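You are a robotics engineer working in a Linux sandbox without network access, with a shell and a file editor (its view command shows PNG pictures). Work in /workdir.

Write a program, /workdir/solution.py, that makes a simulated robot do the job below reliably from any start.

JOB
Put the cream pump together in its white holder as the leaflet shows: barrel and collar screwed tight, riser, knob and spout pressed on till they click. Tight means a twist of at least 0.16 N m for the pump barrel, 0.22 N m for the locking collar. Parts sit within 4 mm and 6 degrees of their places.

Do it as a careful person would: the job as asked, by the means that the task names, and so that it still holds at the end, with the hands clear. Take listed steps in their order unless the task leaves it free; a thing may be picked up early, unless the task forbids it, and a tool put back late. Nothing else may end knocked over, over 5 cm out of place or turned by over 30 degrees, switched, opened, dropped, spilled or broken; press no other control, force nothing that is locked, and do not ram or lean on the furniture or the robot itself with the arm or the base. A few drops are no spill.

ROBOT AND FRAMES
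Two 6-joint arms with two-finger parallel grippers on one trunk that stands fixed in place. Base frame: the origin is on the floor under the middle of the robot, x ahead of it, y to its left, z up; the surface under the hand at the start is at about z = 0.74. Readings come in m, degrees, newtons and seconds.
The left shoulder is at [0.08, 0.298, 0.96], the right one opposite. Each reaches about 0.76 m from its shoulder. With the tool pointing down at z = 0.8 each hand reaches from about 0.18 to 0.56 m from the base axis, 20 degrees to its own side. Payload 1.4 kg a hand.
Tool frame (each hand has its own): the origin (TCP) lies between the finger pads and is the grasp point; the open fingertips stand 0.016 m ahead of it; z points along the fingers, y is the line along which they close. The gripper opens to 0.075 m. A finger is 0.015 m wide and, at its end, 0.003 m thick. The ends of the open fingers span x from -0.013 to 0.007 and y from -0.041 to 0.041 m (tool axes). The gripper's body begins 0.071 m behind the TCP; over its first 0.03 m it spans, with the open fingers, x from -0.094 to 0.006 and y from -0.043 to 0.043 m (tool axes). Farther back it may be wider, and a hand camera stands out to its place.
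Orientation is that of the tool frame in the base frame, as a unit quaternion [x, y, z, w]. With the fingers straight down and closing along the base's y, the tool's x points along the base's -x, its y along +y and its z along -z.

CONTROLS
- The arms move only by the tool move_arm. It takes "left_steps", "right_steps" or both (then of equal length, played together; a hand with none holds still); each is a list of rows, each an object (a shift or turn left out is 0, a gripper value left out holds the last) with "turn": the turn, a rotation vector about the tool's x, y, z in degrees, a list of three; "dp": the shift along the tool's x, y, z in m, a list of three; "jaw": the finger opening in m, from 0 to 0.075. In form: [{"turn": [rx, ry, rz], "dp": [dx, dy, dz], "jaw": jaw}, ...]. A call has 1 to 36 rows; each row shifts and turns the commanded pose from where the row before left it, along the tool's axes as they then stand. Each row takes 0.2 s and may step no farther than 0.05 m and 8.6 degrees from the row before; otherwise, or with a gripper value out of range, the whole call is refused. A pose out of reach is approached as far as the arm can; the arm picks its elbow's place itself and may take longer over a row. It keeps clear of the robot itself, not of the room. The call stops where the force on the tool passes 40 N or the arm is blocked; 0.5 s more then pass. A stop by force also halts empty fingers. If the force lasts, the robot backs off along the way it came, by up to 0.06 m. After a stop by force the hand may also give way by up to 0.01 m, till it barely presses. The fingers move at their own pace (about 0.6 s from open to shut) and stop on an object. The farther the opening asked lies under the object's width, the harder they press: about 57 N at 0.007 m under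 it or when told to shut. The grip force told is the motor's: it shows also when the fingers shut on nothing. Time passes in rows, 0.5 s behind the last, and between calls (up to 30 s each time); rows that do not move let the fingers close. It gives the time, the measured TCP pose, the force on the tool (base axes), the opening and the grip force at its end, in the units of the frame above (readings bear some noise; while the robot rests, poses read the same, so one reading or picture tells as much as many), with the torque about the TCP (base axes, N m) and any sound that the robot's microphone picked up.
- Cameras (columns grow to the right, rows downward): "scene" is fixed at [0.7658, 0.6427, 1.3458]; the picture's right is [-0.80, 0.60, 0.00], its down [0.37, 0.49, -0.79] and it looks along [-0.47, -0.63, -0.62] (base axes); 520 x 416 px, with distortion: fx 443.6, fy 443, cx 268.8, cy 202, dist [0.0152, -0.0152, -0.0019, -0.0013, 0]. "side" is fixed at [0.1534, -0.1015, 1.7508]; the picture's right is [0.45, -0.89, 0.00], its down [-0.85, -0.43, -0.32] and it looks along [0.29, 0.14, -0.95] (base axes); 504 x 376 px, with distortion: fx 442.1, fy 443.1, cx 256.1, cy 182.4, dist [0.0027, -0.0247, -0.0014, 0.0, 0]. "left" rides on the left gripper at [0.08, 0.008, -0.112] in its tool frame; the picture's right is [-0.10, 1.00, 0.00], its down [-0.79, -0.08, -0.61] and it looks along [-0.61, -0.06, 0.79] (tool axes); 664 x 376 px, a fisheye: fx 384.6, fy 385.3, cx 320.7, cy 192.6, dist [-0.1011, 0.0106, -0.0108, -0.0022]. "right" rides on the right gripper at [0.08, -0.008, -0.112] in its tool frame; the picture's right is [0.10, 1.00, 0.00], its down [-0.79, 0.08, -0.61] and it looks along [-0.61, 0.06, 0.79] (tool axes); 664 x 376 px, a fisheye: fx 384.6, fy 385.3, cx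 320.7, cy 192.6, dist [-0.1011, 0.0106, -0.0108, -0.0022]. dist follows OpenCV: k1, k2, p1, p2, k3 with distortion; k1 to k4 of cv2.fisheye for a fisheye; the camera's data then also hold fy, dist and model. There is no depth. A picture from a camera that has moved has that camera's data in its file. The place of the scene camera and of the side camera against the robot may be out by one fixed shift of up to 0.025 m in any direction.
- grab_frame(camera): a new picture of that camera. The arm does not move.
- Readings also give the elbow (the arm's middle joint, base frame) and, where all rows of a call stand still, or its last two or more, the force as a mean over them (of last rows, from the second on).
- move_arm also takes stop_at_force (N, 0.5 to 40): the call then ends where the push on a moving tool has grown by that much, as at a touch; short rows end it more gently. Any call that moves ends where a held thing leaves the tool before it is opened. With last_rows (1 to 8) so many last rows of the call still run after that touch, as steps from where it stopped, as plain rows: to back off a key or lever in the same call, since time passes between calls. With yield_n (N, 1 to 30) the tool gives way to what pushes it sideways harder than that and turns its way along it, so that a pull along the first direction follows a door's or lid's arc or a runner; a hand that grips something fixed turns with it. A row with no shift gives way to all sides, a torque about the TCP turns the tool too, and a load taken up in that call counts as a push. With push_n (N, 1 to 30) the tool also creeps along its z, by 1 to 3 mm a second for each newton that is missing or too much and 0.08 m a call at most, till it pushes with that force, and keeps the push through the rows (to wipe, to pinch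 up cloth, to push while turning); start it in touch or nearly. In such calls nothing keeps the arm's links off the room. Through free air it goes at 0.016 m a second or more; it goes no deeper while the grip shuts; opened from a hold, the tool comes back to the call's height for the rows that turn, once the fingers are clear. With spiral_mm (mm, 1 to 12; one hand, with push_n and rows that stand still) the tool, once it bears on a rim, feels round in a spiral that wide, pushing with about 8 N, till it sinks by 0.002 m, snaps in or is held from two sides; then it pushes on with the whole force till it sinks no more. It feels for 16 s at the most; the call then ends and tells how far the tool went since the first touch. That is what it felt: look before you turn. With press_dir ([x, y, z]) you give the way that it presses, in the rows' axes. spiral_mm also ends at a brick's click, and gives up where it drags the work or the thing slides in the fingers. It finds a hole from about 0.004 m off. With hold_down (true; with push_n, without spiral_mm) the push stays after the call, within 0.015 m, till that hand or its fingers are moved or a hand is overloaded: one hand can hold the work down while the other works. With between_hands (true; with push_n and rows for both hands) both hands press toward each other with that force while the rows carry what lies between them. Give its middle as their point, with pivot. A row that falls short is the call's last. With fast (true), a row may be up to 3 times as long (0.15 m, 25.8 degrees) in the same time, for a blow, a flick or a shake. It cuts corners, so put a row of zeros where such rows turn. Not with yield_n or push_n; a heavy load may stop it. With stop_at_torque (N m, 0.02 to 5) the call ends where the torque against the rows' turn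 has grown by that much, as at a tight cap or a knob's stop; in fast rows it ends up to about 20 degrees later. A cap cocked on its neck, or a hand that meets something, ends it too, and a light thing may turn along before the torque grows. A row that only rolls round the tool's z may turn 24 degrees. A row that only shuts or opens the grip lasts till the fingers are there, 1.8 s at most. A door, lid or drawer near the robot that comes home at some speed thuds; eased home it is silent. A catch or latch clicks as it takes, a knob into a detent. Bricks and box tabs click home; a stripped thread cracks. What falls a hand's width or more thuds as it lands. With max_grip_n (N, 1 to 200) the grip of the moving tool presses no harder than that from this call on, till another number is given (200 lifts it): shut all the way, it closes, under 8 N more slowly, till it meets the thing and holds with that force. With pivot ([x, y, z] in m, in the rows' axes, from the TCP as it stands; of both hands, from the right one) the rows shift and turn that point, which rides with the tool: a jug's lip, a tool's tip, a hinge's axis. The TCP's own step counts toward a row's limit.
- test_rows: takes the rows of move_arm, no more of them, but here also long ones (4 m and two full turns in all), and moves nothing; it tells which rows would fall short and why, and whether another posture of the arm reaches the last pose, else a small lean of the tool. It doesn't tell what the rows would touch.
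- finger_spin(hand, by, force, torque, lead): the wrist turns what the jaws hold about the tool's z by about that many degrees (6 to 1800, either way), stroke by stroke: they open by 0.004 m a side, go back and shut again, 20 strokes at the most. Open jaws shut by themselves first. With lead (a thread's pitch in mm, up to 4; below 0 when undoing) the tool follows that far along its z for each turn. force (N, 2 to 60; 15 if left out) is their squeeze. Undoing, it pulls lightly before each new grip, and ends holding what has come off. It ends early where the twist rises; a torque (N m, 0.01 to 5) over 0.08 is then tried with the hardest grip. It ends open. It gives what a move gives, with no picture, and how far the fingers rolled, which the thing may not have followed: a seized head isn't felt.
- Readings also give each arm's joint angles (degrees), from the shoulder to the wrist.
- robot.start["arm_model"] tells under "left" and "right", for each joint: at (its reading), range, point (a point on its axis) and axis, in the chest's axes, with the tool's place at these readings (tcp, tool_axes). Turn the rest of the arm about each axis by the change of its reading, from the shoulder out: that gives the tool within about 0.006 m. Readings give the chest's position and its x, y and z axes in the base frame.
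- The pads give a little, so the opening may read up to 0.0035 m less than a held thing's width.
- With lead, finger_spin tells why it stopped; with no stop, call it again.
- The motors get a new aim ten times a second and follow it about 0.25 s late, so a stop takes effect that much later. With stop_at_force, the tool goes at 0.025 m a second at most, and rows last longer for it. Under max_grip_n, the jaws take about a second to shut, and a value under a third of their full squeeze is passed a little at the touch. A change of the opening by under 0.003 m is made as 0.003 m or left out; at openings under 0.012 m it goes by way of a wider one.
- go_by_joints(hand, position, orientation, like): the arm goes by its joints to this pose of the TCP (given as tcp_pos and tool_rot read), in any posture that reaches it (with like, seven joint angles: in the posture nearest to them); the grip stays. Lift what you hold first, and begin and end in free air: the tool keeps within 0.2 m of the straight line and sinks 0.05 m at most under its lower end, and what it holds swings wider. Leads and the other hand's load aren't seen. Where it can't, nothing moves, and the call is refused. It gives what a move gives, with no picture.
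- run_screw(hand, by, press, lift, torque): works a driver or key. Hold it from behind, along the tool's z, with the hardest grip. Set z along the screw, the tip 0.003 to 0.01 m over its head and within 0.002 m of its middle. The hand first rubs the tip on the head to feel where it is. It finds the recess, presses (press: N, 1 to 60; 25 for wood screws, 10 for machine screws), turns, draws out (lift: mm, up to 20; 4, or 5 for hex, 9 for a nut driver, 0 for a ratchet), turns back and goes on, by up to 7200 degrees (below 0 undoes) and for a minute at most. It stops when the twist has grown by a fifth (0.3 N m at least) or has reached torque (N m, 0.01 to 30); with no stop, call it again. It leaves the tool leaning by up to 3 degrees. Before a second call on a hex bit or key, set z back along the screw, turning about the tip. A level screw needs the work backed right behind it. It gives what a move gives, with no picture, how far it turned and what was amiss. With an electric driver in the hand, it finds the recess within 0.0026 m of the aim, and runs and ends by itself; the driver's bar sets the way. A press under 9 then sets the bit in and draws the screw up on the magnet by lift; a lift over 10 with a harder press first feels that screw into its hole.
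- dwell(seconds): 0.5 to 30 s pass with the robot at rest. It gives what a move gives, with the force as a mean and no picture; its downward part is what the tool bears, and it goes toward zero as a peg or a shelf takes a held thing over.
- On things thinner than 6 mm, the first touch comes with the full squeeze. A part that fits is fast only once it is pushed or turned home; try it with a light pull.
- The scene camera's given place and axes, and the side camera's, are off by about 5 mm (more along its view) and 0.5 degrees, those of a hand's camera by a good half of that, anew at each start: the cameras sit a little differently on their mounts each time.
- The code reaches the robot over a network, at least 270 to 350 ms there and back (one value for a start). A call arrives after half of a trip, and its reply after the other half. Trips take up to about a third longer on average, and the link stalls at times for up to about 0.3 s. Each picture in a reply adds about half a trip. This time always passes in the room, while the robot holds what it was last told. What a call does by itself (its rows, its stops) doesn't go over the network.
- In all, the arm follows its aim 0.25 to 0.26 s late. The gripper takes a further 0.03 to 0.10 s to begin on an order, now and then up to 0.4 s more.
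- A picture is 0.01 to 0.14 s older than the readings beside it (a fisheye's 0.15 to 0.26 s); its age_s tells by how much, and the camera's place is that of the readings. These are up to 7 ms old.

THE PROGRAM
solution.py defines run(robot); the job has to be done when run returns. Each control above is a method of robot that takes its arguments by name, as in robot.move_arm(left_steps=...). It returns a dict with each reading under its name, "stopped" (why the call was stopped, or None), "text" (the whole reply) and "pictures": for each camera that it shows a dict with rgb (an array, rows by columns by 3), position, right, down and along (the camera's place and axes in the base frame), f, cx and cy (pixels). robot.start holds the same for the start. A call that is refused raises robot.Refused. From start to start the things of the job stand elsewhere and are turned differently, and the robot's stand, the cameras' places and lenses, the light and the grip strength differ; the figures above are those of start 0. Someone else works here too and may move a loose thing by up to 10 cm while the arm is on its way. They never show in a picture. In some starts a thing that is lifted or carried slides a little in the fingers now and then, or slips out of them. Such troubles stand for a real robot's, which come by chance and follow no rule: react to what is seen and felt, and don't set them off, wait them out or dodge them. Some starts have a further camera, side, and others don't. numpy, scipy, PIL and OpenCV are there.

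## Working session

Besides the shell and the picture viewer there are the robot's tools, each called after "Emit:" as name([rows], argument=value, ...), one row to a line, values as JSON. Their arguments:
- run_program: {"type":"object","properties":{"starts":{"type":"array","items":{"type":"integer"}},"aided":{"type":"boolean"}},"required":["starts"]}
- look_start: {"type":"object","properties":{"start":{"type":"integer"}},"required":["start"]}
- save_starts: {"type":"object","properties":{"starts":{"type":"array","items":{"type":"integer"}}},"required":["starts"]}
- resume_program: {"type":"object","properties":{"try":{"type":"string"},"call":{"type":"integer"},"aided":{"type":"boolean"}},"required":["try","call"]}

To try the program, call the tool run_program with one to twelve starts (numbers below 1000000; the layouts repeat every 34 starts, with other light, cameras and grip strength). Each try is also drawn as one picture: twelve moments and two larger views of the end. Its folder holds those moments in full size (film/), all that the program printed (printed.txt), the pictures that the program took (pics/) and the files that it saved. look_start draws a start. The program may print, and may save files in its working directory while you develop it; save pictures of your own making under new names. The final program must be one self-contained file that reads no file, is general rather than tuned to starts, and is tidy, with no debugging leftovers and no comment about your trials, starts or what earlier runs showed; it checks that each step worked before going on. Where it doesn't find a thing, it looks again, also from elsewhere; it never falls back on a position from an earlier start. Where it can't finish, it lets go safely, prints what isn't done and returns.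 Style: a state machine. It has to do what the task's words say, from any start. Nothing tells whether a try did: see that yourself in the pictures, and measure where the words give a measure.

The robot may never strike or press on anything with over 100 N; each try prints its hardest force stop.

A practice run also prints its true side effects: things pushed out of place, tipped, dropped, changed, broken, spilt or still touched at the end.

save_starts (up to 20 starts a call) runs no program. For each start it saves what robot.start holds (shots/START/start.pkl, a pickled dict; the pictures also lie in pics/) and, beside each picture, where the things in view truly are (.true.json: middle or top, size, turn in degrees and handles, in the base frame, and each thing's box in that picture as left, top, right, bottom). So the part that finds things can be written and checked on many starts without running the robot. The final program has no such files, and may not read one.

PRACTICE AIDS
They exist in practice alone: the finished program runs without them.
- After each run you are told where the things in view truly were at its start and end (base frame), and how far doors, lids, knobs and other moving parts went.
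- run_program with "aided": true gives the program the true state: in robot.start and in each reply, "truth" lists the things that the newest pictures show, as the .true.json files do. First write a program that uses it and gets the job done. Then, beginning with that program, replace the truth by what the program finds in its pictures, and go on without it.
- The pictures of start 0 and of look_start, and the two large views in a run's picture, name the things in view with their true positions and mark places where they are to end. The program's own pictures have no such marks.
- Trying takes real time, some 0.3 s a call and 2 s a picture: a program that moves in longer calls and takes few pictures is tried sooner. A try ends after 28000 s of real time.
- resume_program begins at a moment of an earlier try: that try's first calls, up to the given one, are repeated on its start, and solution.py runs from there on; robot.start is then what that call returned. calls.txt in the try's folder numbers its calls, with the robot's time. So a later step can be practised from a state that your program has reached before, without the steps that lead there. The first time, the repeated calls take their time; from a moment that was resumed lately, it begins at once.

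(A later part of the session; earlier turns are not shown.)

```bash
cd /workdir && cat src/00_head.py src/10_shapes.py src/15_models.py
```

```text
"""Assembles the cream pump in its holder.

The hand cameras find the parts by matching the edges of their known shapes. One Kalman filter
holds the poses of all things together with the errors of the arms and of the camera mounts. A
state machine takes the parts in the leaflet's order, and checks each one before it goes on.
"""
import itertools
from dataclasses import dataclass
from functools import lru_cache

import cv2
import numpy as np
from scipy.linalg import block_diag
from scipy.spatial import ConvexHull
from scipy.spatial.transform import Rotation

MM = 0.001
DEG = np.pi / 180
TABLE = 0.74
EX, EY, EZ = np.eye(3)


# ---------------------------------------------------------------------------------------------
# Poses are 4 x 4 matrices. A twist is a small turn (3) and a shift (3) in a pose's own axes.
# ---------------------------------------------------------------------------------------------

def pose(turn=None, shift=None):
    result = np.eye(4)
    if turn is not None:
        result[:3, :3] = turn
    if shift is not None:
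        result[:3, 3] = shift
    return result


def shifted(x=0.0, y=0.0, z=0.0):
    return pose(shift=(x, y, z))


def turned(axis, angle):
    return pose(cv2.Rodrigues(np.asarray(axis, float) * angle)[0])


def inverse(frame):
    return pose(frame[:3, :3].T, -frame[:3, :3].T @ frame[:3, 3])


def carry(frame, points):
    return np.asarray(points, float) @ frame[:3, :3].T + frame[:3, 3]


def carry_all(frames, points):
    return points @ frames[:, :3, :3].transpose(0, 2, 1) + frames[:, None, :3, 3]


def from_twist(twist):
    return pose(cv2.Rodrigues(np.array(twist[:3], float))[0], twist[3:])


def to_twist(frame):
    return np.r_[Rotation.from_matrix(frame[:3, :3]).as_rotvec(), frame[:3, 3]]


def adjoint(frame):
    """Takes a twist in the axes of `frame` to the axes that `frame` is given in."""
    result = np.zeros((6, 6))
    result[:3, :3] = result[3:, 3:] = frame[:3, :3]
    result[3:, :3] = np.cross(frame[:3, 3], frame[:3, :3].T).T
    return result


def length(vectors):
    return np.sqrt((np.asarray(vectors) ** 2).sum(-1))


def unit(vectors):
    return vectors / (length(vectors)[..., None] + 1e-12)


def angle_between(a, b):
    return np.arctan2(length(np.cross(a, b)), np.dot(a, b))


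def swing(a, b):
    """The shortest turn that takes direction a to direction b."""
    return turned(unit(np.cross(a, b)), angle_between(a, b))


def heading(vector):
    return np.arctan2(vector[1], vector[0])


def wrapped(angle):
    return (angle + np.pi) % (2 * np.pi) - np.pi


def blend(start, end, share):
    return start @ from_twist(to_twist(inverse(start) @ end) * share)


def about(point, turn):
    """A turn about a point of the base frame."""
    return shifted(*point) @ turn @ shifted(*-np.asarray(point))


# ---------------------------------------------------------------------------------------------
# Shapes: convex solids less cuts, dimensioned in millimetres.
# ---------------------------------------------------------------------------------------------

def along_line(start, end, step):
    count = max(1, round(length(end - start) / step))
    return start + (np.arange(count)[:, None] + 0.5) / count * (end - start)


def round_about(radius, step):
    count = max(12, round(2 * np.pi * radius / step))
    angles = (np.arange(count) + 0.5) / count * 2 * np.pi
    return np.c_[np.cos(angles), np.sin(angles), np.zeros(count)]


class Hull:
    """The convex solid between two quadrilaterals with matching corners."""

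    def __init__(self, lower, upper):
        lower, upper = np.array(lower, float) * MM, np.array(upper, float) * MM
        self.corners = np.vstack([lower, upper])
        self.planes = np.unique(ConvexHull(self.corners).equations.round(8), axis=0)
        self.lines = [*zip(lower, np.roll(lower, 1, 0)), *zip(upper, np.roll(upper, 1, 0)),
                      *zip(lower, upper)]

    def distance(self, points):
        return (points @ self.planes[:, :3].T + self.planes[:, 3]).max(-1)

    def crossing(self, eye, rays):
        """How far along each ray it enters and leaves the solid."""
        rate = rays @ self.planes[:, :3].T + 1e-12
        reach = -(self.planes[:, :3] @ eye + self.planes[:, 3]) / rate
        return np.where(rate < 0, reach, -np.inf).max(1), np.where(rate > 0, reach, np.inf).min(1)

    def edges(self, step):
        """Points on the sharp edges, with the direction of the edge."""
        runs = [(along_line(a, b, step), unit(b - a)) for a, b in self.lines]
        return np.vstack([np.c_[points, np.tile(way, (len(points), 1))] for points, way in runs])

    def limbs(self, eye, step):
        """Points where a curved face turns away from the eye, with direction and normal."""
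        return np.empty((0, 9))

    def skin(self, step):
        grid = self.corners[[0, 1, 3, 2, 4, 5, 7, 6]].reshape(2, 2, 2, 3)
        for axis in range(3):
            start, end = np.split(grid, 2, axis)
            count = 2 + int(length(end - start).max() / step)
            grid = np.concatenate(np.linspace(start, end, count), axis)
        outside = np.ones(grid.shape[:3], bool)
        outside[1:-1, 1:-1, 1:-1] = False
        return grid[outside]


class Cylinder:
    def __init__(self, diameter, start, end):
        start, end = np.array(start, float) * MM, np.array(end, float) * MM
        self.radius, self.height = diameter * MM / 2, length(end - start)
        self.frame = pose(shift=start) @ swing(EZ, unit(end - start))
        self.back = inverse(self.frame)

    def distance(self, points):
        local = carry(self.back, points)
        out = length(local[..., :2]) - self.radius
        beyond = abs(local[..., 2] - self.height / 2) - self.height / 2
        return np.where((out > 0) & (beyond > 0), np.hypot(out, beyond), np.maximum(out, beyond))

    def crossing(self, eye, rays):
        eye, rays = carry(self.back, eye), rays @ self.frame[:3, :3] + 1e-12
        spread = (rays[:, :2] ** 2).sum(1)
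        middle = -(rays[:, :2] @ eye[:2]) / spread
        half = np.sqrt(np.maximum(middle ** 2 - (eye[:2] @ eye[:2] - self.radius ** 2) / spread, 0))
        ends = (np.array([[0], [self.height]]) - eye[2]) / rays[:, 2]
        return np.maximum(middle - half, ends.min(0)), np.minimum(middle + half, ends.max(0))

    def edges(self, step):
        ring = round_about(self.radius, step)
        ways = np.cross(EZ, ring) @ self.frame[:3, :3].T
        return np.vstack([np.c_[carry(self.frame, ring * self.radius + EZ * z), ways]
                          for z in (0, self.height)])

    def limbs(self, eye, step):
        eye = carry(self.back, eye)
        if length(eye[:2]) <= self.radius:
            return np.empty((0, 9))
        angles = heading(eye) + np.arccos(self.radius / length(eye[:2])) * np.array([-1, 1])
        axis = along_line(0 * EZ, EZ * self.height, step)
        normals = np.repeat(np.c_[np.cos(angles), np.sin(angles), [0, 0]], len(axis), 0)
        points = carry(self.frame, np.tile(axis, (2, 1)) + normals * self.radius)
        return np.c_[points, np.tile(self.frame[:3, 2], (len(points), 1)),
                     normals @ self.frame[:3, :3].T]

    def skin(self, step):
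        ring = round_about(self.radius, step) * self.radius
        levels = np.linspace(0, self.height, 2 + int(self.height / step))
        return carry(self.frame, np.vstack([ring + EZ * z for z in levels]))


class Sphere:
    def __init__(self, diameter, height):
        self.radius, self.centre = diameter * MM / 2, EZ * height * MM

    def distance(self, points):
        return length(points - self.centre) - self.radius

    def crossing(self, eye, rays):
        eye, spread = eye - self.centre, (rays ** 2).sum(1)
        middle = -(rays @ eye) / spread
        half = np.sqrt(np.maximum(middle ** 2 - (eye @ eye - self.radius ** 2) / spread, 0))
        return middle - half, middle + half

    def edges(self, step):
        return np.empty((0, 6))

    def limbs(self, eye, step):
        toward = unit(eye - self.centre)
        ring = carry(swing(EZ, toward), round_about(self.radius, step))
        normals = unit(ring + toward * self.radius / length(eye - self.centre))
        return np.c_[self.centre + normals * self.radius, np.cross(toward, ring), normals]

    def skin(self, step):
        return self.centre + self.radius * np.vstack([round_about(self.radius, step), EZ, -EZ])


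def rectangle(x0, x1, y0, y1, z):
    return [(x0, y0, z), (x1, y0, z), (x1, y1, z), (x0, y1, z)]


def box(x0, x1, y0, y1, z0, z1):
    return Hull(rectangle(x0, x1, y0, y1, z0), rectangle(x0, x1, y0, y1, z1))


def post(diameter, z0, z1, x=0.0, y=0.0):
    return Cylinder(diameter, (x, y, z0), (x, y, z1))


@dataclass
class Outline:
    """Edge points as one eye sees them, in the shape's own axes."""
    points: np.ndarray
    ways: np.ndarray        # along the edge
    normals: np.ndarray     # out of the shape
    outer: np.ndarray       # true where the background lies on the other side

    def __getitem__(self, keep):
        return Outline(self.points[keep], self.ways[keep], self.normals[keep], self.outer[keep])

    def __len__(self):
        return len(self.points)


class Shape:
    """`tone` tells how the shape stands out from its background. Cuts must not overlap."""

    def __init__(self, tone, solids, cuts=(), marks=(), step=2):
        self.tone, self.solids, self.cuts, self.step = tone, list(solids), list(cuts), step * MM
        self.skin = np.vstack([solid.skin(3 * self.step) for solid in self.solids])
        self.centre = (self.skin.min(0) + self.skin.max(0)) / 2
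        self.radius = length(self.skin - self.centre).max()
        self.creases = np.vstack([self.convex_edges(), *map(self.painted, marks)])

    def distance(self, points):
        result = np.min([solid.distance(points) for solid in self.solids], axis=0)
        for cut in self.cuts:
            result = np.maximum(result, -cut.distance(points))
        return result

    def convex_edges(self):
        """Those edges of the solids and cuts that have air on three sides in the whole."""
        edges = np.vstack([piece.edges(self.step) for piece in self.solids + self.cuts])
        across = unit(np.cross(edges[:, 3:], (0.3, 0.5, 0.8)))
        ring = round_about(1, 0.2)
        around = (ring[:, 0, None, None] * across
                  + ring[:, 1, None, None] * np.cross(edges[:, 3:], across))
        inside = self.distance(edges[:, :3] + 0.2 * MM * around) < 0
        normals = -unit((around * inside[..., None]).sum(0))
        return np.c_[edges, normals][(inside.mean(0) > 0.1) & (inside.mean(0) < 0.4)]

    def painted(self, band):
        """The borders of a band of another colour round a post."""
        edges = band.edges(self.step)
        outward = unit(np.cross(edges[:, 3:], EZ))
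        return np.c_[edges, unit(outward + 0.5 * unit(edges[:, 2:3] - edges[:, 2].mean()) * EZ)]

    def thickness(self, eye, rays, near, far):
        """How much of the shape each ray passes through between `near` and `far`."""
        total = np.zeros(len(rays))
        holes = [cut.crossing(eye, rays) for cut in self.cuts]
        for solid in self.solids:
            enter, leave = solid.crossing(eye, rays)
            enter, leave = np.maximum(enter, near), np.minimum(leave, far)
            total += np.maximum(leave - enter, 0)
            for start, end in holes:
                total -= np.maximum(np.minimum(leave, end) - np.maximum(enter, start), 0)
        return total * length(rays)

    def outline(self, eye):
        rows = np.vstack([self.creases] + [solid.limbs(eye, self.step) for solid in self.solids])
        points, ways, normals = rows[:, :3], rows[:, 3:6], rows[:, 6:]
        rays = points + 0.2 * MM * normals - eye
        seen = self.thickness(eye, rays, 0, 1) < 0.02 * MM
        outer = self.thickness(eye, rays, 1, 9) < 0.02 * MM
        return Outline(points, ways, normals, outer)[seen]


# The parts stand on z = 0. Holder, body and cover have x toward the riser's end.
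BARREL_X, RISER_X = -29.0, 35.0

HOLDER = Shape("plain", [box(-72, 72, -42.6, 42.6, -7, 0), box(-66.8, 8.8, -38.3, 38.3, 0, 10),
                         box(8.8, 66.8, -30.2, 30.2, 0, 10)],
               [box(-55.6, -2.4, -26.7, 26.7, 0, 10), box(-2.4, 55.6, -18.7, 18.7, 0, 10)], step=3)
POCKET = Shape("dark", [box(-58, 0, -29, 29, 9, 10), box(0, 58, -21, 21, 9, 10)], step=6)      # its mouth
BODY = Shape("dark", [box(-55, -3.2, -25.9, 25.9, 0, 20.2), box(-3.2, 55, -18, 18, 0, 20.2),
                      post(32.6, 20.2, 30.4, BARREL_X), post(31.8, 20.2, 41.5, RISER_X)],
             [post(16.3, 16, 30.4, BARREL_X), post(22.7, 22, 41.5, RISER_X)])
BALL = Shape("chrome", [Sphere(14, 7)], step=1.2)
BARREL = Shape("plain", [post(41.2, 0, 85.4), post(34.1, 85.4, 101)],
               [post(34, 0, 12), post(29.5, 12, 101)])
RISER = Shape("plain", [post(22, 0, 108.6), post(15.9, 108.6, 121.2)], [post(9.3, 0, 121.2)])
SPRING = Shape("coil", [post(24, 0, 55)])
PLUNGER = Shape("plain", [post(25.6, 0, 13.6), post(13.9, 13.6, 64.8), post(8, 64.8, 75)],
                marks=[post(25.6, 4.7, 8.8)])
COVER = Shape("plain", [box(-59.3, 60.7, -28.1, 28.1, 9.5, 12.9), box(-59.3, 60.7, -28.1, -25.3, 0, 9.5),
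                        box(-59.3, 60.7, 25.3, 28.1, 0, 9.5)],
              [post(diameter, *span, x) for diameter, x in ((34.9, BARREL_X), (23.9, RISER_X))
               for span in ((9.5, 12.9), (0, 9.5))])
COLLAR = Shape("dark", [post(49.5, 0, 20.4)], [post(35, 0, 16.5), post(15.4, 16.5, 20.4)])
KNOB = Shape("red", [post(28.6, 0, 14.2), post(35.3, 14.2, 22.3)])
SPOUT = Shape("dark", [post(24.4, 0, 27.4), Cylinder(10.3, (0, 0, 22), (0, -52.6, 22)),
                       Cylinder(10.3, (0, -50.6, 22), (0, -56, 15.4)), post(10.3, 7.6, 17.4, 0, -56)])

PLATE = box(-120, 120, -100, 100, -8, 0)
BOARD = Shape("blue", [PLATE], step=6)
LEFT_RESTS = Shape("plain", [post(14, 0, 16, 65, 57), post(37, 0, 8, -10, 57),
                             post(14, 0, 8, -85, 57), post(14, 0, 8, -85, 17)],
                   [post(28, 0, 8, -10, 57)])
RIGHT_RESTS = Shape("plain", [post(31, 0, 20, 0, 50), post(22, 0, 16, 75, 75),
                              box(65, 85, 35, 41, 0, 31)])
SCREWS = Shape("plain", [post(8, -1, 0.5, 66, y) for y in (-36.6, 36.6)])
LEAFLET = Shape("plain", [Hull(rectangle(-210, 210, -96, 96, 0), rectangle(-210, 210, -2, 2, 265))],
                step=12)
CHEST = Shape("dark", [box(0, 170, -440, 440, 850, 895)], step=12)
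NECK = Shape("dark", [post(100, 895, 1300)], step=12)
NEIGHBOUR = Shape("plain", [box(200, 900, -150, 150, 740, 850)], step=50)       # the work of others


def finger(side, opening=0.0):
    """The solids of one finger in the tool's axes."""
    levels = [(-6.1, 5.9, 0, 2.75, 16), (-28.7, 5.5, 0.7, 7.6, -9.8), (-39.1, 5.3, 1.6, 12.3, -21),
              (-57.4, 6, 3.2, 17.1, -34), (-95, 6.7, 3.2, 22.2, -48.5), (-95, 7.4, 4, 24.9, -62)]
    faces = [rectangle(x0, x1, side * (y0 + opening / 2), side * (y1 + opening / 2), z)
             for x0, x1, y0, y1, z in levels]
    return [Hull(a, b) for a, b in zip(faces, faces[1:])]


FINGERS = {side: Shape("dark", finger(side), step=3) for side in (-1, 1)}
FINGERTIPS = {side: finger(side)[0].skin(3.5 * MM) for side in (-1, 1)}
PALM = Shape("dark", [box(-96, 8, -56, 56, -88, -60), post(62, -200, -88, -44)], step=6)
CAMERA = Shape("dark", [box(-14, 70, -10, 10, -126, -112), box(64, 98, -20, 20, -132, -98)], step=4)
LINKS = {1: Shape("plain", [post(90, 70, 290)], step=15),
         2: Shape("plain", [Cylinder(90, (-30, 0, 0), (-60, 0, 245))], step=12),
         3: Shape("dark", [box(-92, 34, -36, 36, -34, 106)], step=8)}
```

```bash
cd /workdir && cat src/20_camera.py src/25_fit.py src/30_belief.py
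```

```text
# ---------------------------------------------------------------------------------------------
# Pictures, and the fit of a shape's outline to them.
# ---------------------------------------------------------------------------------------------

class Lens:
    def __init__(self, data):
        self.focal = np.array([data["f"], data["fy"]])
        self.centre = np.array([data["cx"], data["cy"]])
        self.bend = np.r_[np.asarray(data["dist"])[::-1], 1]
        self.size = np.array(np.shape(data["rgb"])[1::-1])

    def project(self, points):
        off_axis = length(points[..., :2]) + 1e-12
        angle = np.arctan2(off_axis, points[..., 2])
        radius = angle * np.polyval(self.bend, np.minimum(angle, 1.1) ** 2)
        return points[..., :2] * (radius / off_axis)[..., None] * self.focal + self.centre

    def ray(self, pixels):
        flat = (np.asarray(pixels, float) - self.centre) / self.focal
        angle = radius = length(flat)
        for _ in range(10):
            angle = radius / np.polyval(self.bend, np.minimum(angle, 1.1) ** 2)
        return np.concatenate([unit(flat) * np.sin(angle)[..., None], np.cos(angle)[..., None]], -1)

    def shows(self, pixels, margin=3):
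        within = ((pixels > margin) & (pixels < self.size - 1 - margin)).all(-1)
        return within & (length((pixels - self.centre) / self.focal) < 0.85)


class Picture(Lens):
    """A fisheye picture with the opening of the fingers in it."""

    def __init__(self, data, gap):
        super().__init__(data)
        self.rgb, self.gap = np.asarray(data["rgb"]), gap

    @property
    @lru_cache(maxsize=4)
    def slopes(self):
        """The colour gradients along the columns and rows, and the size of their grain."""
        smooth = cv2.GaussianBlur(self.rgb.astype(np.float32), (0, 0), 0.8)
        slopes = [cv2.Scharr(smooth, -1, dx, 1 - dx, scale=1 / 32) for dx in (1, 0)]
        unclipped = (smooth.max(2) < 245) & (smooth.max(2) > 50)
        return *slopes, float(np.median(abs(slopes[0][unclipped])))


def sample(image, pixels):
    if not len(pixels):
        return np.zeros(pixels.shape[:-1] + image.shape[2:], image.dtype)
    flat = pixels.reshape(len(pixels), -1, 2).astype(np.float32)
    values = cv2.remap(image, flat, None, cv2.INTER_LINEAR, borderMode=cv2.BORDER_REPLICATE)
    return values.reshape(pixels.shape[:-1] + image.shape[2:])


# The change of colour on leaving a shape of that tone.
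LEAVING = {"dark": (0.33, 0.33, 0.33), "blue": (0.7, 0, -0.7), "red": (-0.3, 0.55, 0.4)}


class Trace:
    """An outline laid over a picture, with the likeliest edges across each of its points."""
    CHOICES = 4

    def __init__(self, picture, shape, outline, relative):
        self.picture, self.shape, self.outline = picture, shape, outline
        points = carry(relative, outline.points)
        self.pixels = picture.project(points)
        self.scale = picture.focal[0] / length(carry(relative, shape.centre))
        moves = np.stack([picture.project(points + 1e-4 * axis) - self.pixels
                          for axis in relative[:3, :3].T], 1) / 1e-4
        self.stride = np.einsum("nkp,nk->np", moves, outline.ways) * shape.step
        across = unit(self.stride[:, ::-1] * (1, -1))
        outward = np.einsum("nkp,nk,np->n", moves, outline.normals, across)
        self.across = across * np.where(outward < 0, -1, 1)[:, None]
        rate = np.einsum("nkp,np->nk", moves, self.across)
        self.jacobian = np.c_[np.cross(outline.points, rate), rate]
        self.weights = np.minimum(length(self.stride) / 8, 1)
        if shape.tone in LEAVING:
            self.weights *= np.where(outline.outer, 1, 0.4)
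        elif shape.tone == "coil":
            self.weights *= outline.outer

    def slopes(self, offsets, strides):
        """The colour gradients across and along each point, at offsets across and strides along."""
        pixels = (self.pixels[:, None, None] + self.across[:, None, None] * offsets[:, None]
                  + self.stride[:, None, None] * np.array(strides)[:, None, None])
        gx, gy = (sample(image, pixels) for image in self.picture.slopes[:2])
        nx, ny = self.across.T[..., None, None, None]
        return gx * nx + gy * ny, gy * nx - gx * ny

    def contrast(self, offsets):
        """The strength of an edge of the expected kind at these offsets across each point."""
        normal, sideways = (slope.mean(1) for slope in self.slopes(offsets, (-0.4, 0, 0.4)))
        strength = length(normal) / 3 ** 0.5
        if self.shape.tone == "coil":
            return self.coil_contrast(offsets, strength)
        if self.shape.tone in LEAVING:
            strength = np.where(self.outline.outer[:, None], normal @ LEAVING[self.shape.tone], strength)
        return strength - 0.7 * length(sideways) / 3 ** 0.5

    def coil_contrast(self, offsets, strength):
        """A spring ends where its turns do: it is busy within and calm without."""
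        turns = abs(self.slopes(offsets, np.linspace(-1.7, 1.7, 9))[1].mean(-1)).mean(1)
        sides = -14 * np.gradient(np.sqrt(turns + self.picture.slopes[2]), offsets, axis=1)
        beyond = np.max([abs(self.slopes(offsets + gap, (0,))[0].mean((1, 3)))
                         for gap in 3 + np.arange(5) * MM * self.scale], 0)
        ends = (strength - beyond) * self.outline.outer[:, None]
        return np.where(abs(self.outline.ways[:, 2:]) > 0.5, sides, ends)

    def search(self, reach):
        offsets = np.arange(-reach - 1.5, reach + 1.6, 0.5)
        contrast = np.maximum(self.contrast(offsets), 0)
        before, here, after = contrast[:, :-2], contrast[:, 1:-1], contrast[:, 2:]
        peaks = np.where((here > before) & (here >= after), here, 0)
        places = offsets[1:-1] + 0.25 * (before - after) / np.minimum(before - 2 * here + after, -1e-6)
        faint = 0.8 + 2 * self.picture.slopes[2]
        merit = peaks ** 2 / (peaks ** 2 + faint ** 2) * (0.6 + 0.4 * peaks / (peaks + 4 * faint))
        best = np.argsort(-merit, 1)[:, :self.CHOICES]
        self.merits = np.take_along_axis(merit, best, 1)
        self.offsets = np.where(self.merits > 0, np.take_along_axis(places, best, 1), 0)

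    def affinity(self, twists, blur):
        misses = self.offsets - (twists @ self.jacobian.T)[..., None]
        return self.merits * np.exp(-0.5 * (misses / blur) ** 2)

    def pull(self, twists, blur):
        """The normal equations that draw each of these twists toward the edges near it."""
        share = self.affinity(twists, blur) ** 2
        share *= self.weights[:, None] / (share.sum(-1, keepdims=True) + 0.05) / blur ** 2
        return ((self.jacobian.T * share.sum(-1)[:, None]) @ self.jacobian,
                (share * self.offsets).sum(-1) @ self.jacobian)

    def support(self, twists, blur=1.2):
        """The weight of the points that lie on an edge."""
        return self.affinity(twists, blur).max(-1) @ self.weights


@dataclass
class Fit:
    relative: np.ndarray        # the shape's pose in the camera's frame
    information: np.ndarray
    support: float              # how much of the outline lies on edges
    expected: float             # how much of it is in view

    @property
    def share(self):
        return self.support / (self.expected + 0.5)


# Against these backdrops a shape's edges would be taken for the backdrop's own.
BACKDROPS = {SPRING: BARREL, BODY: POCKET}


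def seen_outline(picture, shape, relative, screens):
    """The outline less what is out of the picture, or behind or against the screens (shape, pose)."""
    outline = shape.outline(inverse(relative)[:3, 3])
    points = carry(relative, outline.points + 0.3 * MM * outline.normals)
    keep = picture.shows(picture.project(points))
    for screen, place in screens:
        centre = carry(place, screen.centre)
        near = keep & (length(np.cross(unit(points), centre)) < screen.radius)
        if near.any():
            far = 2 if screen is BACKDROPS.get(shape) else 1
            hidden = screen.thickness(inverse(place)[:3, 3], points[near] @ place[:3, :3], 0, far)
            keep[near] = (hidden < 0.02 * MM) | (screen is POCKET) & ~outline.outer[near]
    return outline[keep]


def trace_of(picture, shape, relative, screens):
    return Trace(picture, shape, seen_outline(picture, shape, relative, screens), relative)


def fit_outlines(guesses, prior):
    """The poses at which some shapes lie best on the edges in pictures. Each guess is a picture, a
    shape, its pose and its screens, and `prior` is the joint covariance of the poses' twists."""
    stiffness, root = np.linalg.inv(prior), np.linalg.cholesky(prior)
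    parts = [slice(6 * index, 6 * index + 6) for index in range(len(guesses))]
    draws = np.random.default_rng(0).normal(size=(150, len(prior)))
    draws[0], twist = 0, np.zeros(len(prior))
    for stage in range(3):
        traces = [trace_of(picture, shape, relative @ from_twist(twist[part]), screens)
                  for (picture, shape, relative, screens), part in zip(guesses, parts)]
        doubt = np.concatenate([length(trace.jacobian @ root[part]) for trace, part in zip(traces, parts)])
        reach = np.clip(2.5 * np.percentile(doubt, 80) / 4 ** stage, 3, 45) if len(doubt) else 3
        for trace in traces:
            trace.search(reach)
        steps = draws[:int(reach * 5) - 14] @ root.T / 4 ** stage
        for blur in np.geomspace(max(1.2, reach / 7), 0.7, 6 if len(steps) > 1 else 3):
            information, pull = np.zeros((len(steps), *prior.shape)), np.zeros(steps.shape)
            for trace, part in zip(traces, parts):
                information[:, part, part], pull[:, part] = trace.pull(steps[:, part], blur)
            steps = np.linalg.solve(information + stiffness, (pull - stiffness @ twist)[..., None])[..., 0]
        support = np.array([trace.support(steps[:, part]) for trace, part in zip(traces, parts)])
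        best = np.argmax(support.sum(0) - 0.5 * (((twist + steps) @ stiffness) * (twist + steps)).sum(1))
        for part in parts:
            twist[part] = to_twist(from_twist(twist[part]) @ from_twist(steps[best, part]))
        if reach == 3:
            break
    return [Fit(guess[2] @ from_twist(twist[part]), information[best, part, part], found, trace.weights.sum())
            for guess, part, found, trace in zip(guesses, parts, support[:, best], traces)]


def slack_of(shape, relative):
    """What the fit of a shape may be wrong by as a whole, as its model isn't exact."""
    toward = inverse(relative)[:3, 3] - shape.centre
    slack = np.diag(spread(0.25, 0.15) ** 2)
    slack[3:, 3:] += np.outer(toward, toward) * (0.25 * MM / shape.radius) ** 2
    return slack * (16 if shape.tone == "coil" else 1)


# ---------------------------------------------------------------------------------------------
# What the robot believes: a tree of uncertain frames under one Kalman filter.
# ---------------------------------------------------------------------------------------------

def spread(turn, shift):
    """Standard deviations of a twist, from degrees and millimetres (one value or three each)."""
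    return np.r_[np.broadcast_to(turn, 3) * DEG, np.broadcast_to(shift, 3) * MM]


def seen(origin, target):
    return inverse(origin.pose()) @ target.pose()


class Belief:
    def __init__(self):
        self.covariance = np.zeros((0, 0))
        self.members = []

    def enrol(self, member, deviations):
        size = len(self.covariance)
        self.covariance = np.pad(self.covariance, (0, len(deviations)))
        self.covariance[size:, size:] = np.diag(np.square(deviations))
        self.members.append(member)
        return slice(size, size + len(deviations))

    def dismiss(self, count):
        """Forgets the members that came last."""
        del self.members[len(self.members) - count:]
        size = self.members[-1].part.stop
        self.covariance = self.covariance[:size, :size].copy()

    def rewrite(self, part, rows, noise):
        """Makes a part of the state a linear function of the old state, plus noise."""
        self.covariance[part] = rows @ self.covariance
        self.covariance[:, part] = self.covariance @ rows.T
        self.covariance[part, part] += noise

    def rows(self, part):
        return np.eye(part.stop - part.start, len(self.covariance), part.start)

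    @staticmethod
    def between(origin, target):
        """The pose of one frame in another, and how it depends on the state."""
        relative = seen(origin, target)
        return relative, target.jacobian() - adjoint(inverse(relative)) @ origin.jacobian()

    def constrain(self, rows, deviation):
        """Takes in that these functions of the state are right to within `deviation`."""
        cross = self.covariance @ rows.T
        self.covariance -= cross @ np.linalg.solve(rows @ cross + deviation ** 2 * np.eye(len(rows)), cross.T)

    def observe(self, pairs, fits, slack, wobble):
        """Takes in fits of one frame's pose in another. `slack` is the covariance of what the fits
        may be wrong by, and `wobble` one of the state that is added if they come as a surprise."""
        information = block_diag(*(fit.information for fit in fits))
        rows = np.vstack([self.between(*pair)[1] for pair in pairs])

        def misses():
            return np.concatenate([to_twist(inverse(seen(*pair)) @ fit.relative)
                                   for pair, fit in zip(pairs, fits)])

        for scale in (0, 1, 4, 16):
            cross = (self.covariance + scale * wobble) @ rows.T
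            gain = np.linalg.solve(np.eye(len(rows)) + information @ (rows @ cross + slack), information)
            if misses() @ gain @ misses() < 10 + 1.5 * len(rows):
                break
        moved = np.zeros(len(cross))
        for _ in range(2):
            step = cross @ gain @ (misses() + rows @ moved) - moved
            moved += step
            for member in self.members:
                member.nudge(step[member.part])
        shrink = cross @ gain @ cross.T
        self.covariance += scale * wobble - (shrink + shrink.T) / 2


class Frame:
    def __init__(self, belief, parent, local, deviations):
        self.belief, self.parent, self.local = belief, parent, local
        self.part = belief.enrol(self, deviations)

    def pose(self):
        return self.parent.pose() @ self.local if self.parent else self.local

    def jacobian(self):
        rows = self.belief.rows(self.part)
        return rows + adjoint(inverse(self.local)) @ self.parent.jacobian() if self.parent else rows

    def nudge(self, step):
        self.local = self.local @ from_twist(step)

    def reset(self, parent, local):
        """Puts the frame somewhere new and forgets what was known of it."""
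        self.parent, self.local = parent, local
        self.belief.rewrite(self.part, 0 * self.belief.rows(self.part), 0)

    def attach(self, parent):
        """Hands the frame over to another parent where it stands."""
        local, rows = (self.belief.between(parent, self) if parent
                       else (self.pose(), self.jacobian()))
        self.parent, self.local = parent, local
        self.belief.rewrite(self.part, rows, 0)

    def turn_axes(self, turn):
        self.local = self.local @ turn
        self.belief.rewrite(self.part, adjoint(inverse(turn)) @ self.belief.rows(self.part), 0)

    def unseen_move(self, deviations, pivot):
        """The covariance of a move told in the axes of `pivot`, a pose in the base frame."""
        rates = self.belief.rows(self.part).T @ adjoint(inverse(self.pose()) @ pivot) * deviations
        return rates @ rates.T

    def loosen(self, deviations, pivot):
        self.belief.covariance += self.unseen_move(deviations, pivot)


class Thing(Frame):
    def __init__(self, belief, name, shape):
        super().__init__(belief, None, np.eye(4), np.zeros(6))
        self.name, self.shape, self.known, self.missed_at = name, shape, False, []

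    def lose(self):
        """It isn't where it was believed to be."""
        self.missed_at.append(self.pose())
        self.reset(None, self.pose())
        self.known = False

    def centre(self):
        return carry(self.pose(), self.shape.centre)

    def landmarks(self):
        return carry(self.pose(), self.shape.skin[::1 + len(self.shape.skin) // 30])

    def doubt(self, turn, shift):
        """Allows for a move about the thing's centre (degrees and millimetres, base axes)."""
        self.loosen(spread(turn, shift), shifted(*self.centre()))

    def straighten(self):
        """Turns the axes of a round thing about its own z so that x is level."""
        place = self.pose()
        if self.shape is BALL:
            self.turn_axes(about(BALL.centre, pose(place[:3, :3].T)))
        elif self.shape in SYMMETRIC:
            self.turn_axes(turned(EZ, np.arctan2(-place[2, 0], place[2, 1])))

    def held(self):
        return isinstance(self.parent, Hand)

    def height_doubt(self):
        return np.sqrt(np.diag(self.belief.covariance)[self.part][5])

    def wobble(self):
        """A small move that may have come about unseen."""
        if self.held():
            return self.unseen_move(spread((0.5, 1.5, 0.5), (0.7, 0.1, 0.7)), self.parent.pose())
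        return self.unseen_move(spread((0.3, 0.3, 1), (1, 1, 0.3)) * (self.shape is not HOLDER), shifted(*self.centre()))


# The arm: swing about the upright, shoulder, elbow, wrist pitch, wrist yaw and roll.
SHOULDER_OUT, UPPER_ARM, FOREARM, WRIST = 0.02, 0.264, np.hypot(0.06, 0.245), 0.0741
AXES = (2, 1, 1, 1, 0, 2)
ELBOW_BEND = np.arctan2(0.06, 0.245)
TOOL = np.array([0.044, 0, 0.1663])
LOWEST = np.array([-148, -88, 14, -85, -85, -118]) * DEG
HIGHEST = np.array([148, 118, 175, 85, 85, 118]) * DEG
STIFFNESS = np.array([6, 6, 8, 1.2, 0.4, 0.2]) / DEG       # N m per radian


class Kinematics:
    def __init__(self, base):
        self.base = base

    def links(self, joints):
        """A frame on the axis of each joint, turned with it, and last the tool's."""
        shifts = [0, EX * SHOULDER_OUT, EZ * UPPER_ARM, (-0.06, 0, 0.245), EZ * WRIST, 0]
        frames = [self.base]
        for axis, shift, angle in zip(AXES, shifts, np.moveaxis(joints, -1, 0)):
            step, i, j = np.tile(np.eye(4), angle.shape + (1, 1)), (axis + 1) % 3, (axis + 2) % 3
            step[..., i, i] = step[..., j, j] = np.cos(angle)
            step[..., j, i], step[..., i, j], step[..., :3, 3] = np.sin(angle), -np.sin(angle), shift
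            frames.append(frames[-1] @ step)
        return frames[1:] + [frames[-1] @ pose(shift=TOOL)]

    def forward(self, joints):
        return self.links(joints)[-1]

    def rates(self, joints):
        """The tool's twist for a turn of each joint."""
        *frames, tool = self.links(joints)
        frames = inverse(tool) @ np.array(frames)
        axes = frames[range(6), :3, AXES]
        return np.c_[axes, np.cross(frames[:, :3, 3], axes)].T

    def solve(self, tools, too_far=np.nan):
        """Joint angles for one tool pose or an array of them. `too_far` stands for the elbow's bend
        where there is none."""
        tools = inverse(self.base) @ tools
        turn = tools[..., :3, :3]
        x, y, z = np.moveaxis(tools[..., :3, 3] - turn @ TOOL, -1, 0)
        swung = np.arctan2(y, x)
        cos, sin = np.cos(swung)[..., None], np.sin(swung)[..., None]
        outward = cos * turn[..., 0, :] + sin * turn[..., 1, :]
        sideways = cos * turn[..., 1, :] - sin * turn[..., 0, :]
        pitch = np.arctan2(outward[..., 2], turn[..., 2, 2]) % (2 * np.pi)
        out = np.hypot(x, y) - SHOULDER_OUT - WRIST * np.sin(pitch)
        up = z - WRIST * np.cos(pitch)
        bend = (out ** 2 + up ** 2 - UPPER_ARM ** 2 - FOREARM ** 2) / (2 * UPPER_ARM * FOREARM)
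        bend = np.where(abs(bend) < 1, np.arccos(np.clip(bend, -1, 1)), too_far)
        shoulder = np.arctan2(out, up) - np.arctan2(FOREARM * np.sin(bend),
                                                    UPPER_ARM + FOREARM * np.cos(bend))
        elbow = bend + ELBOW_BEND
        return np.stack([swung, shoulder, elbow, pitch - shoulder - elbow,
                         -np.arcsin(np.clip(sideways[..., 2], -1, 1)),
                         np.arctan2(sideways[..., 0], sideways[..., 1])], -1)
```

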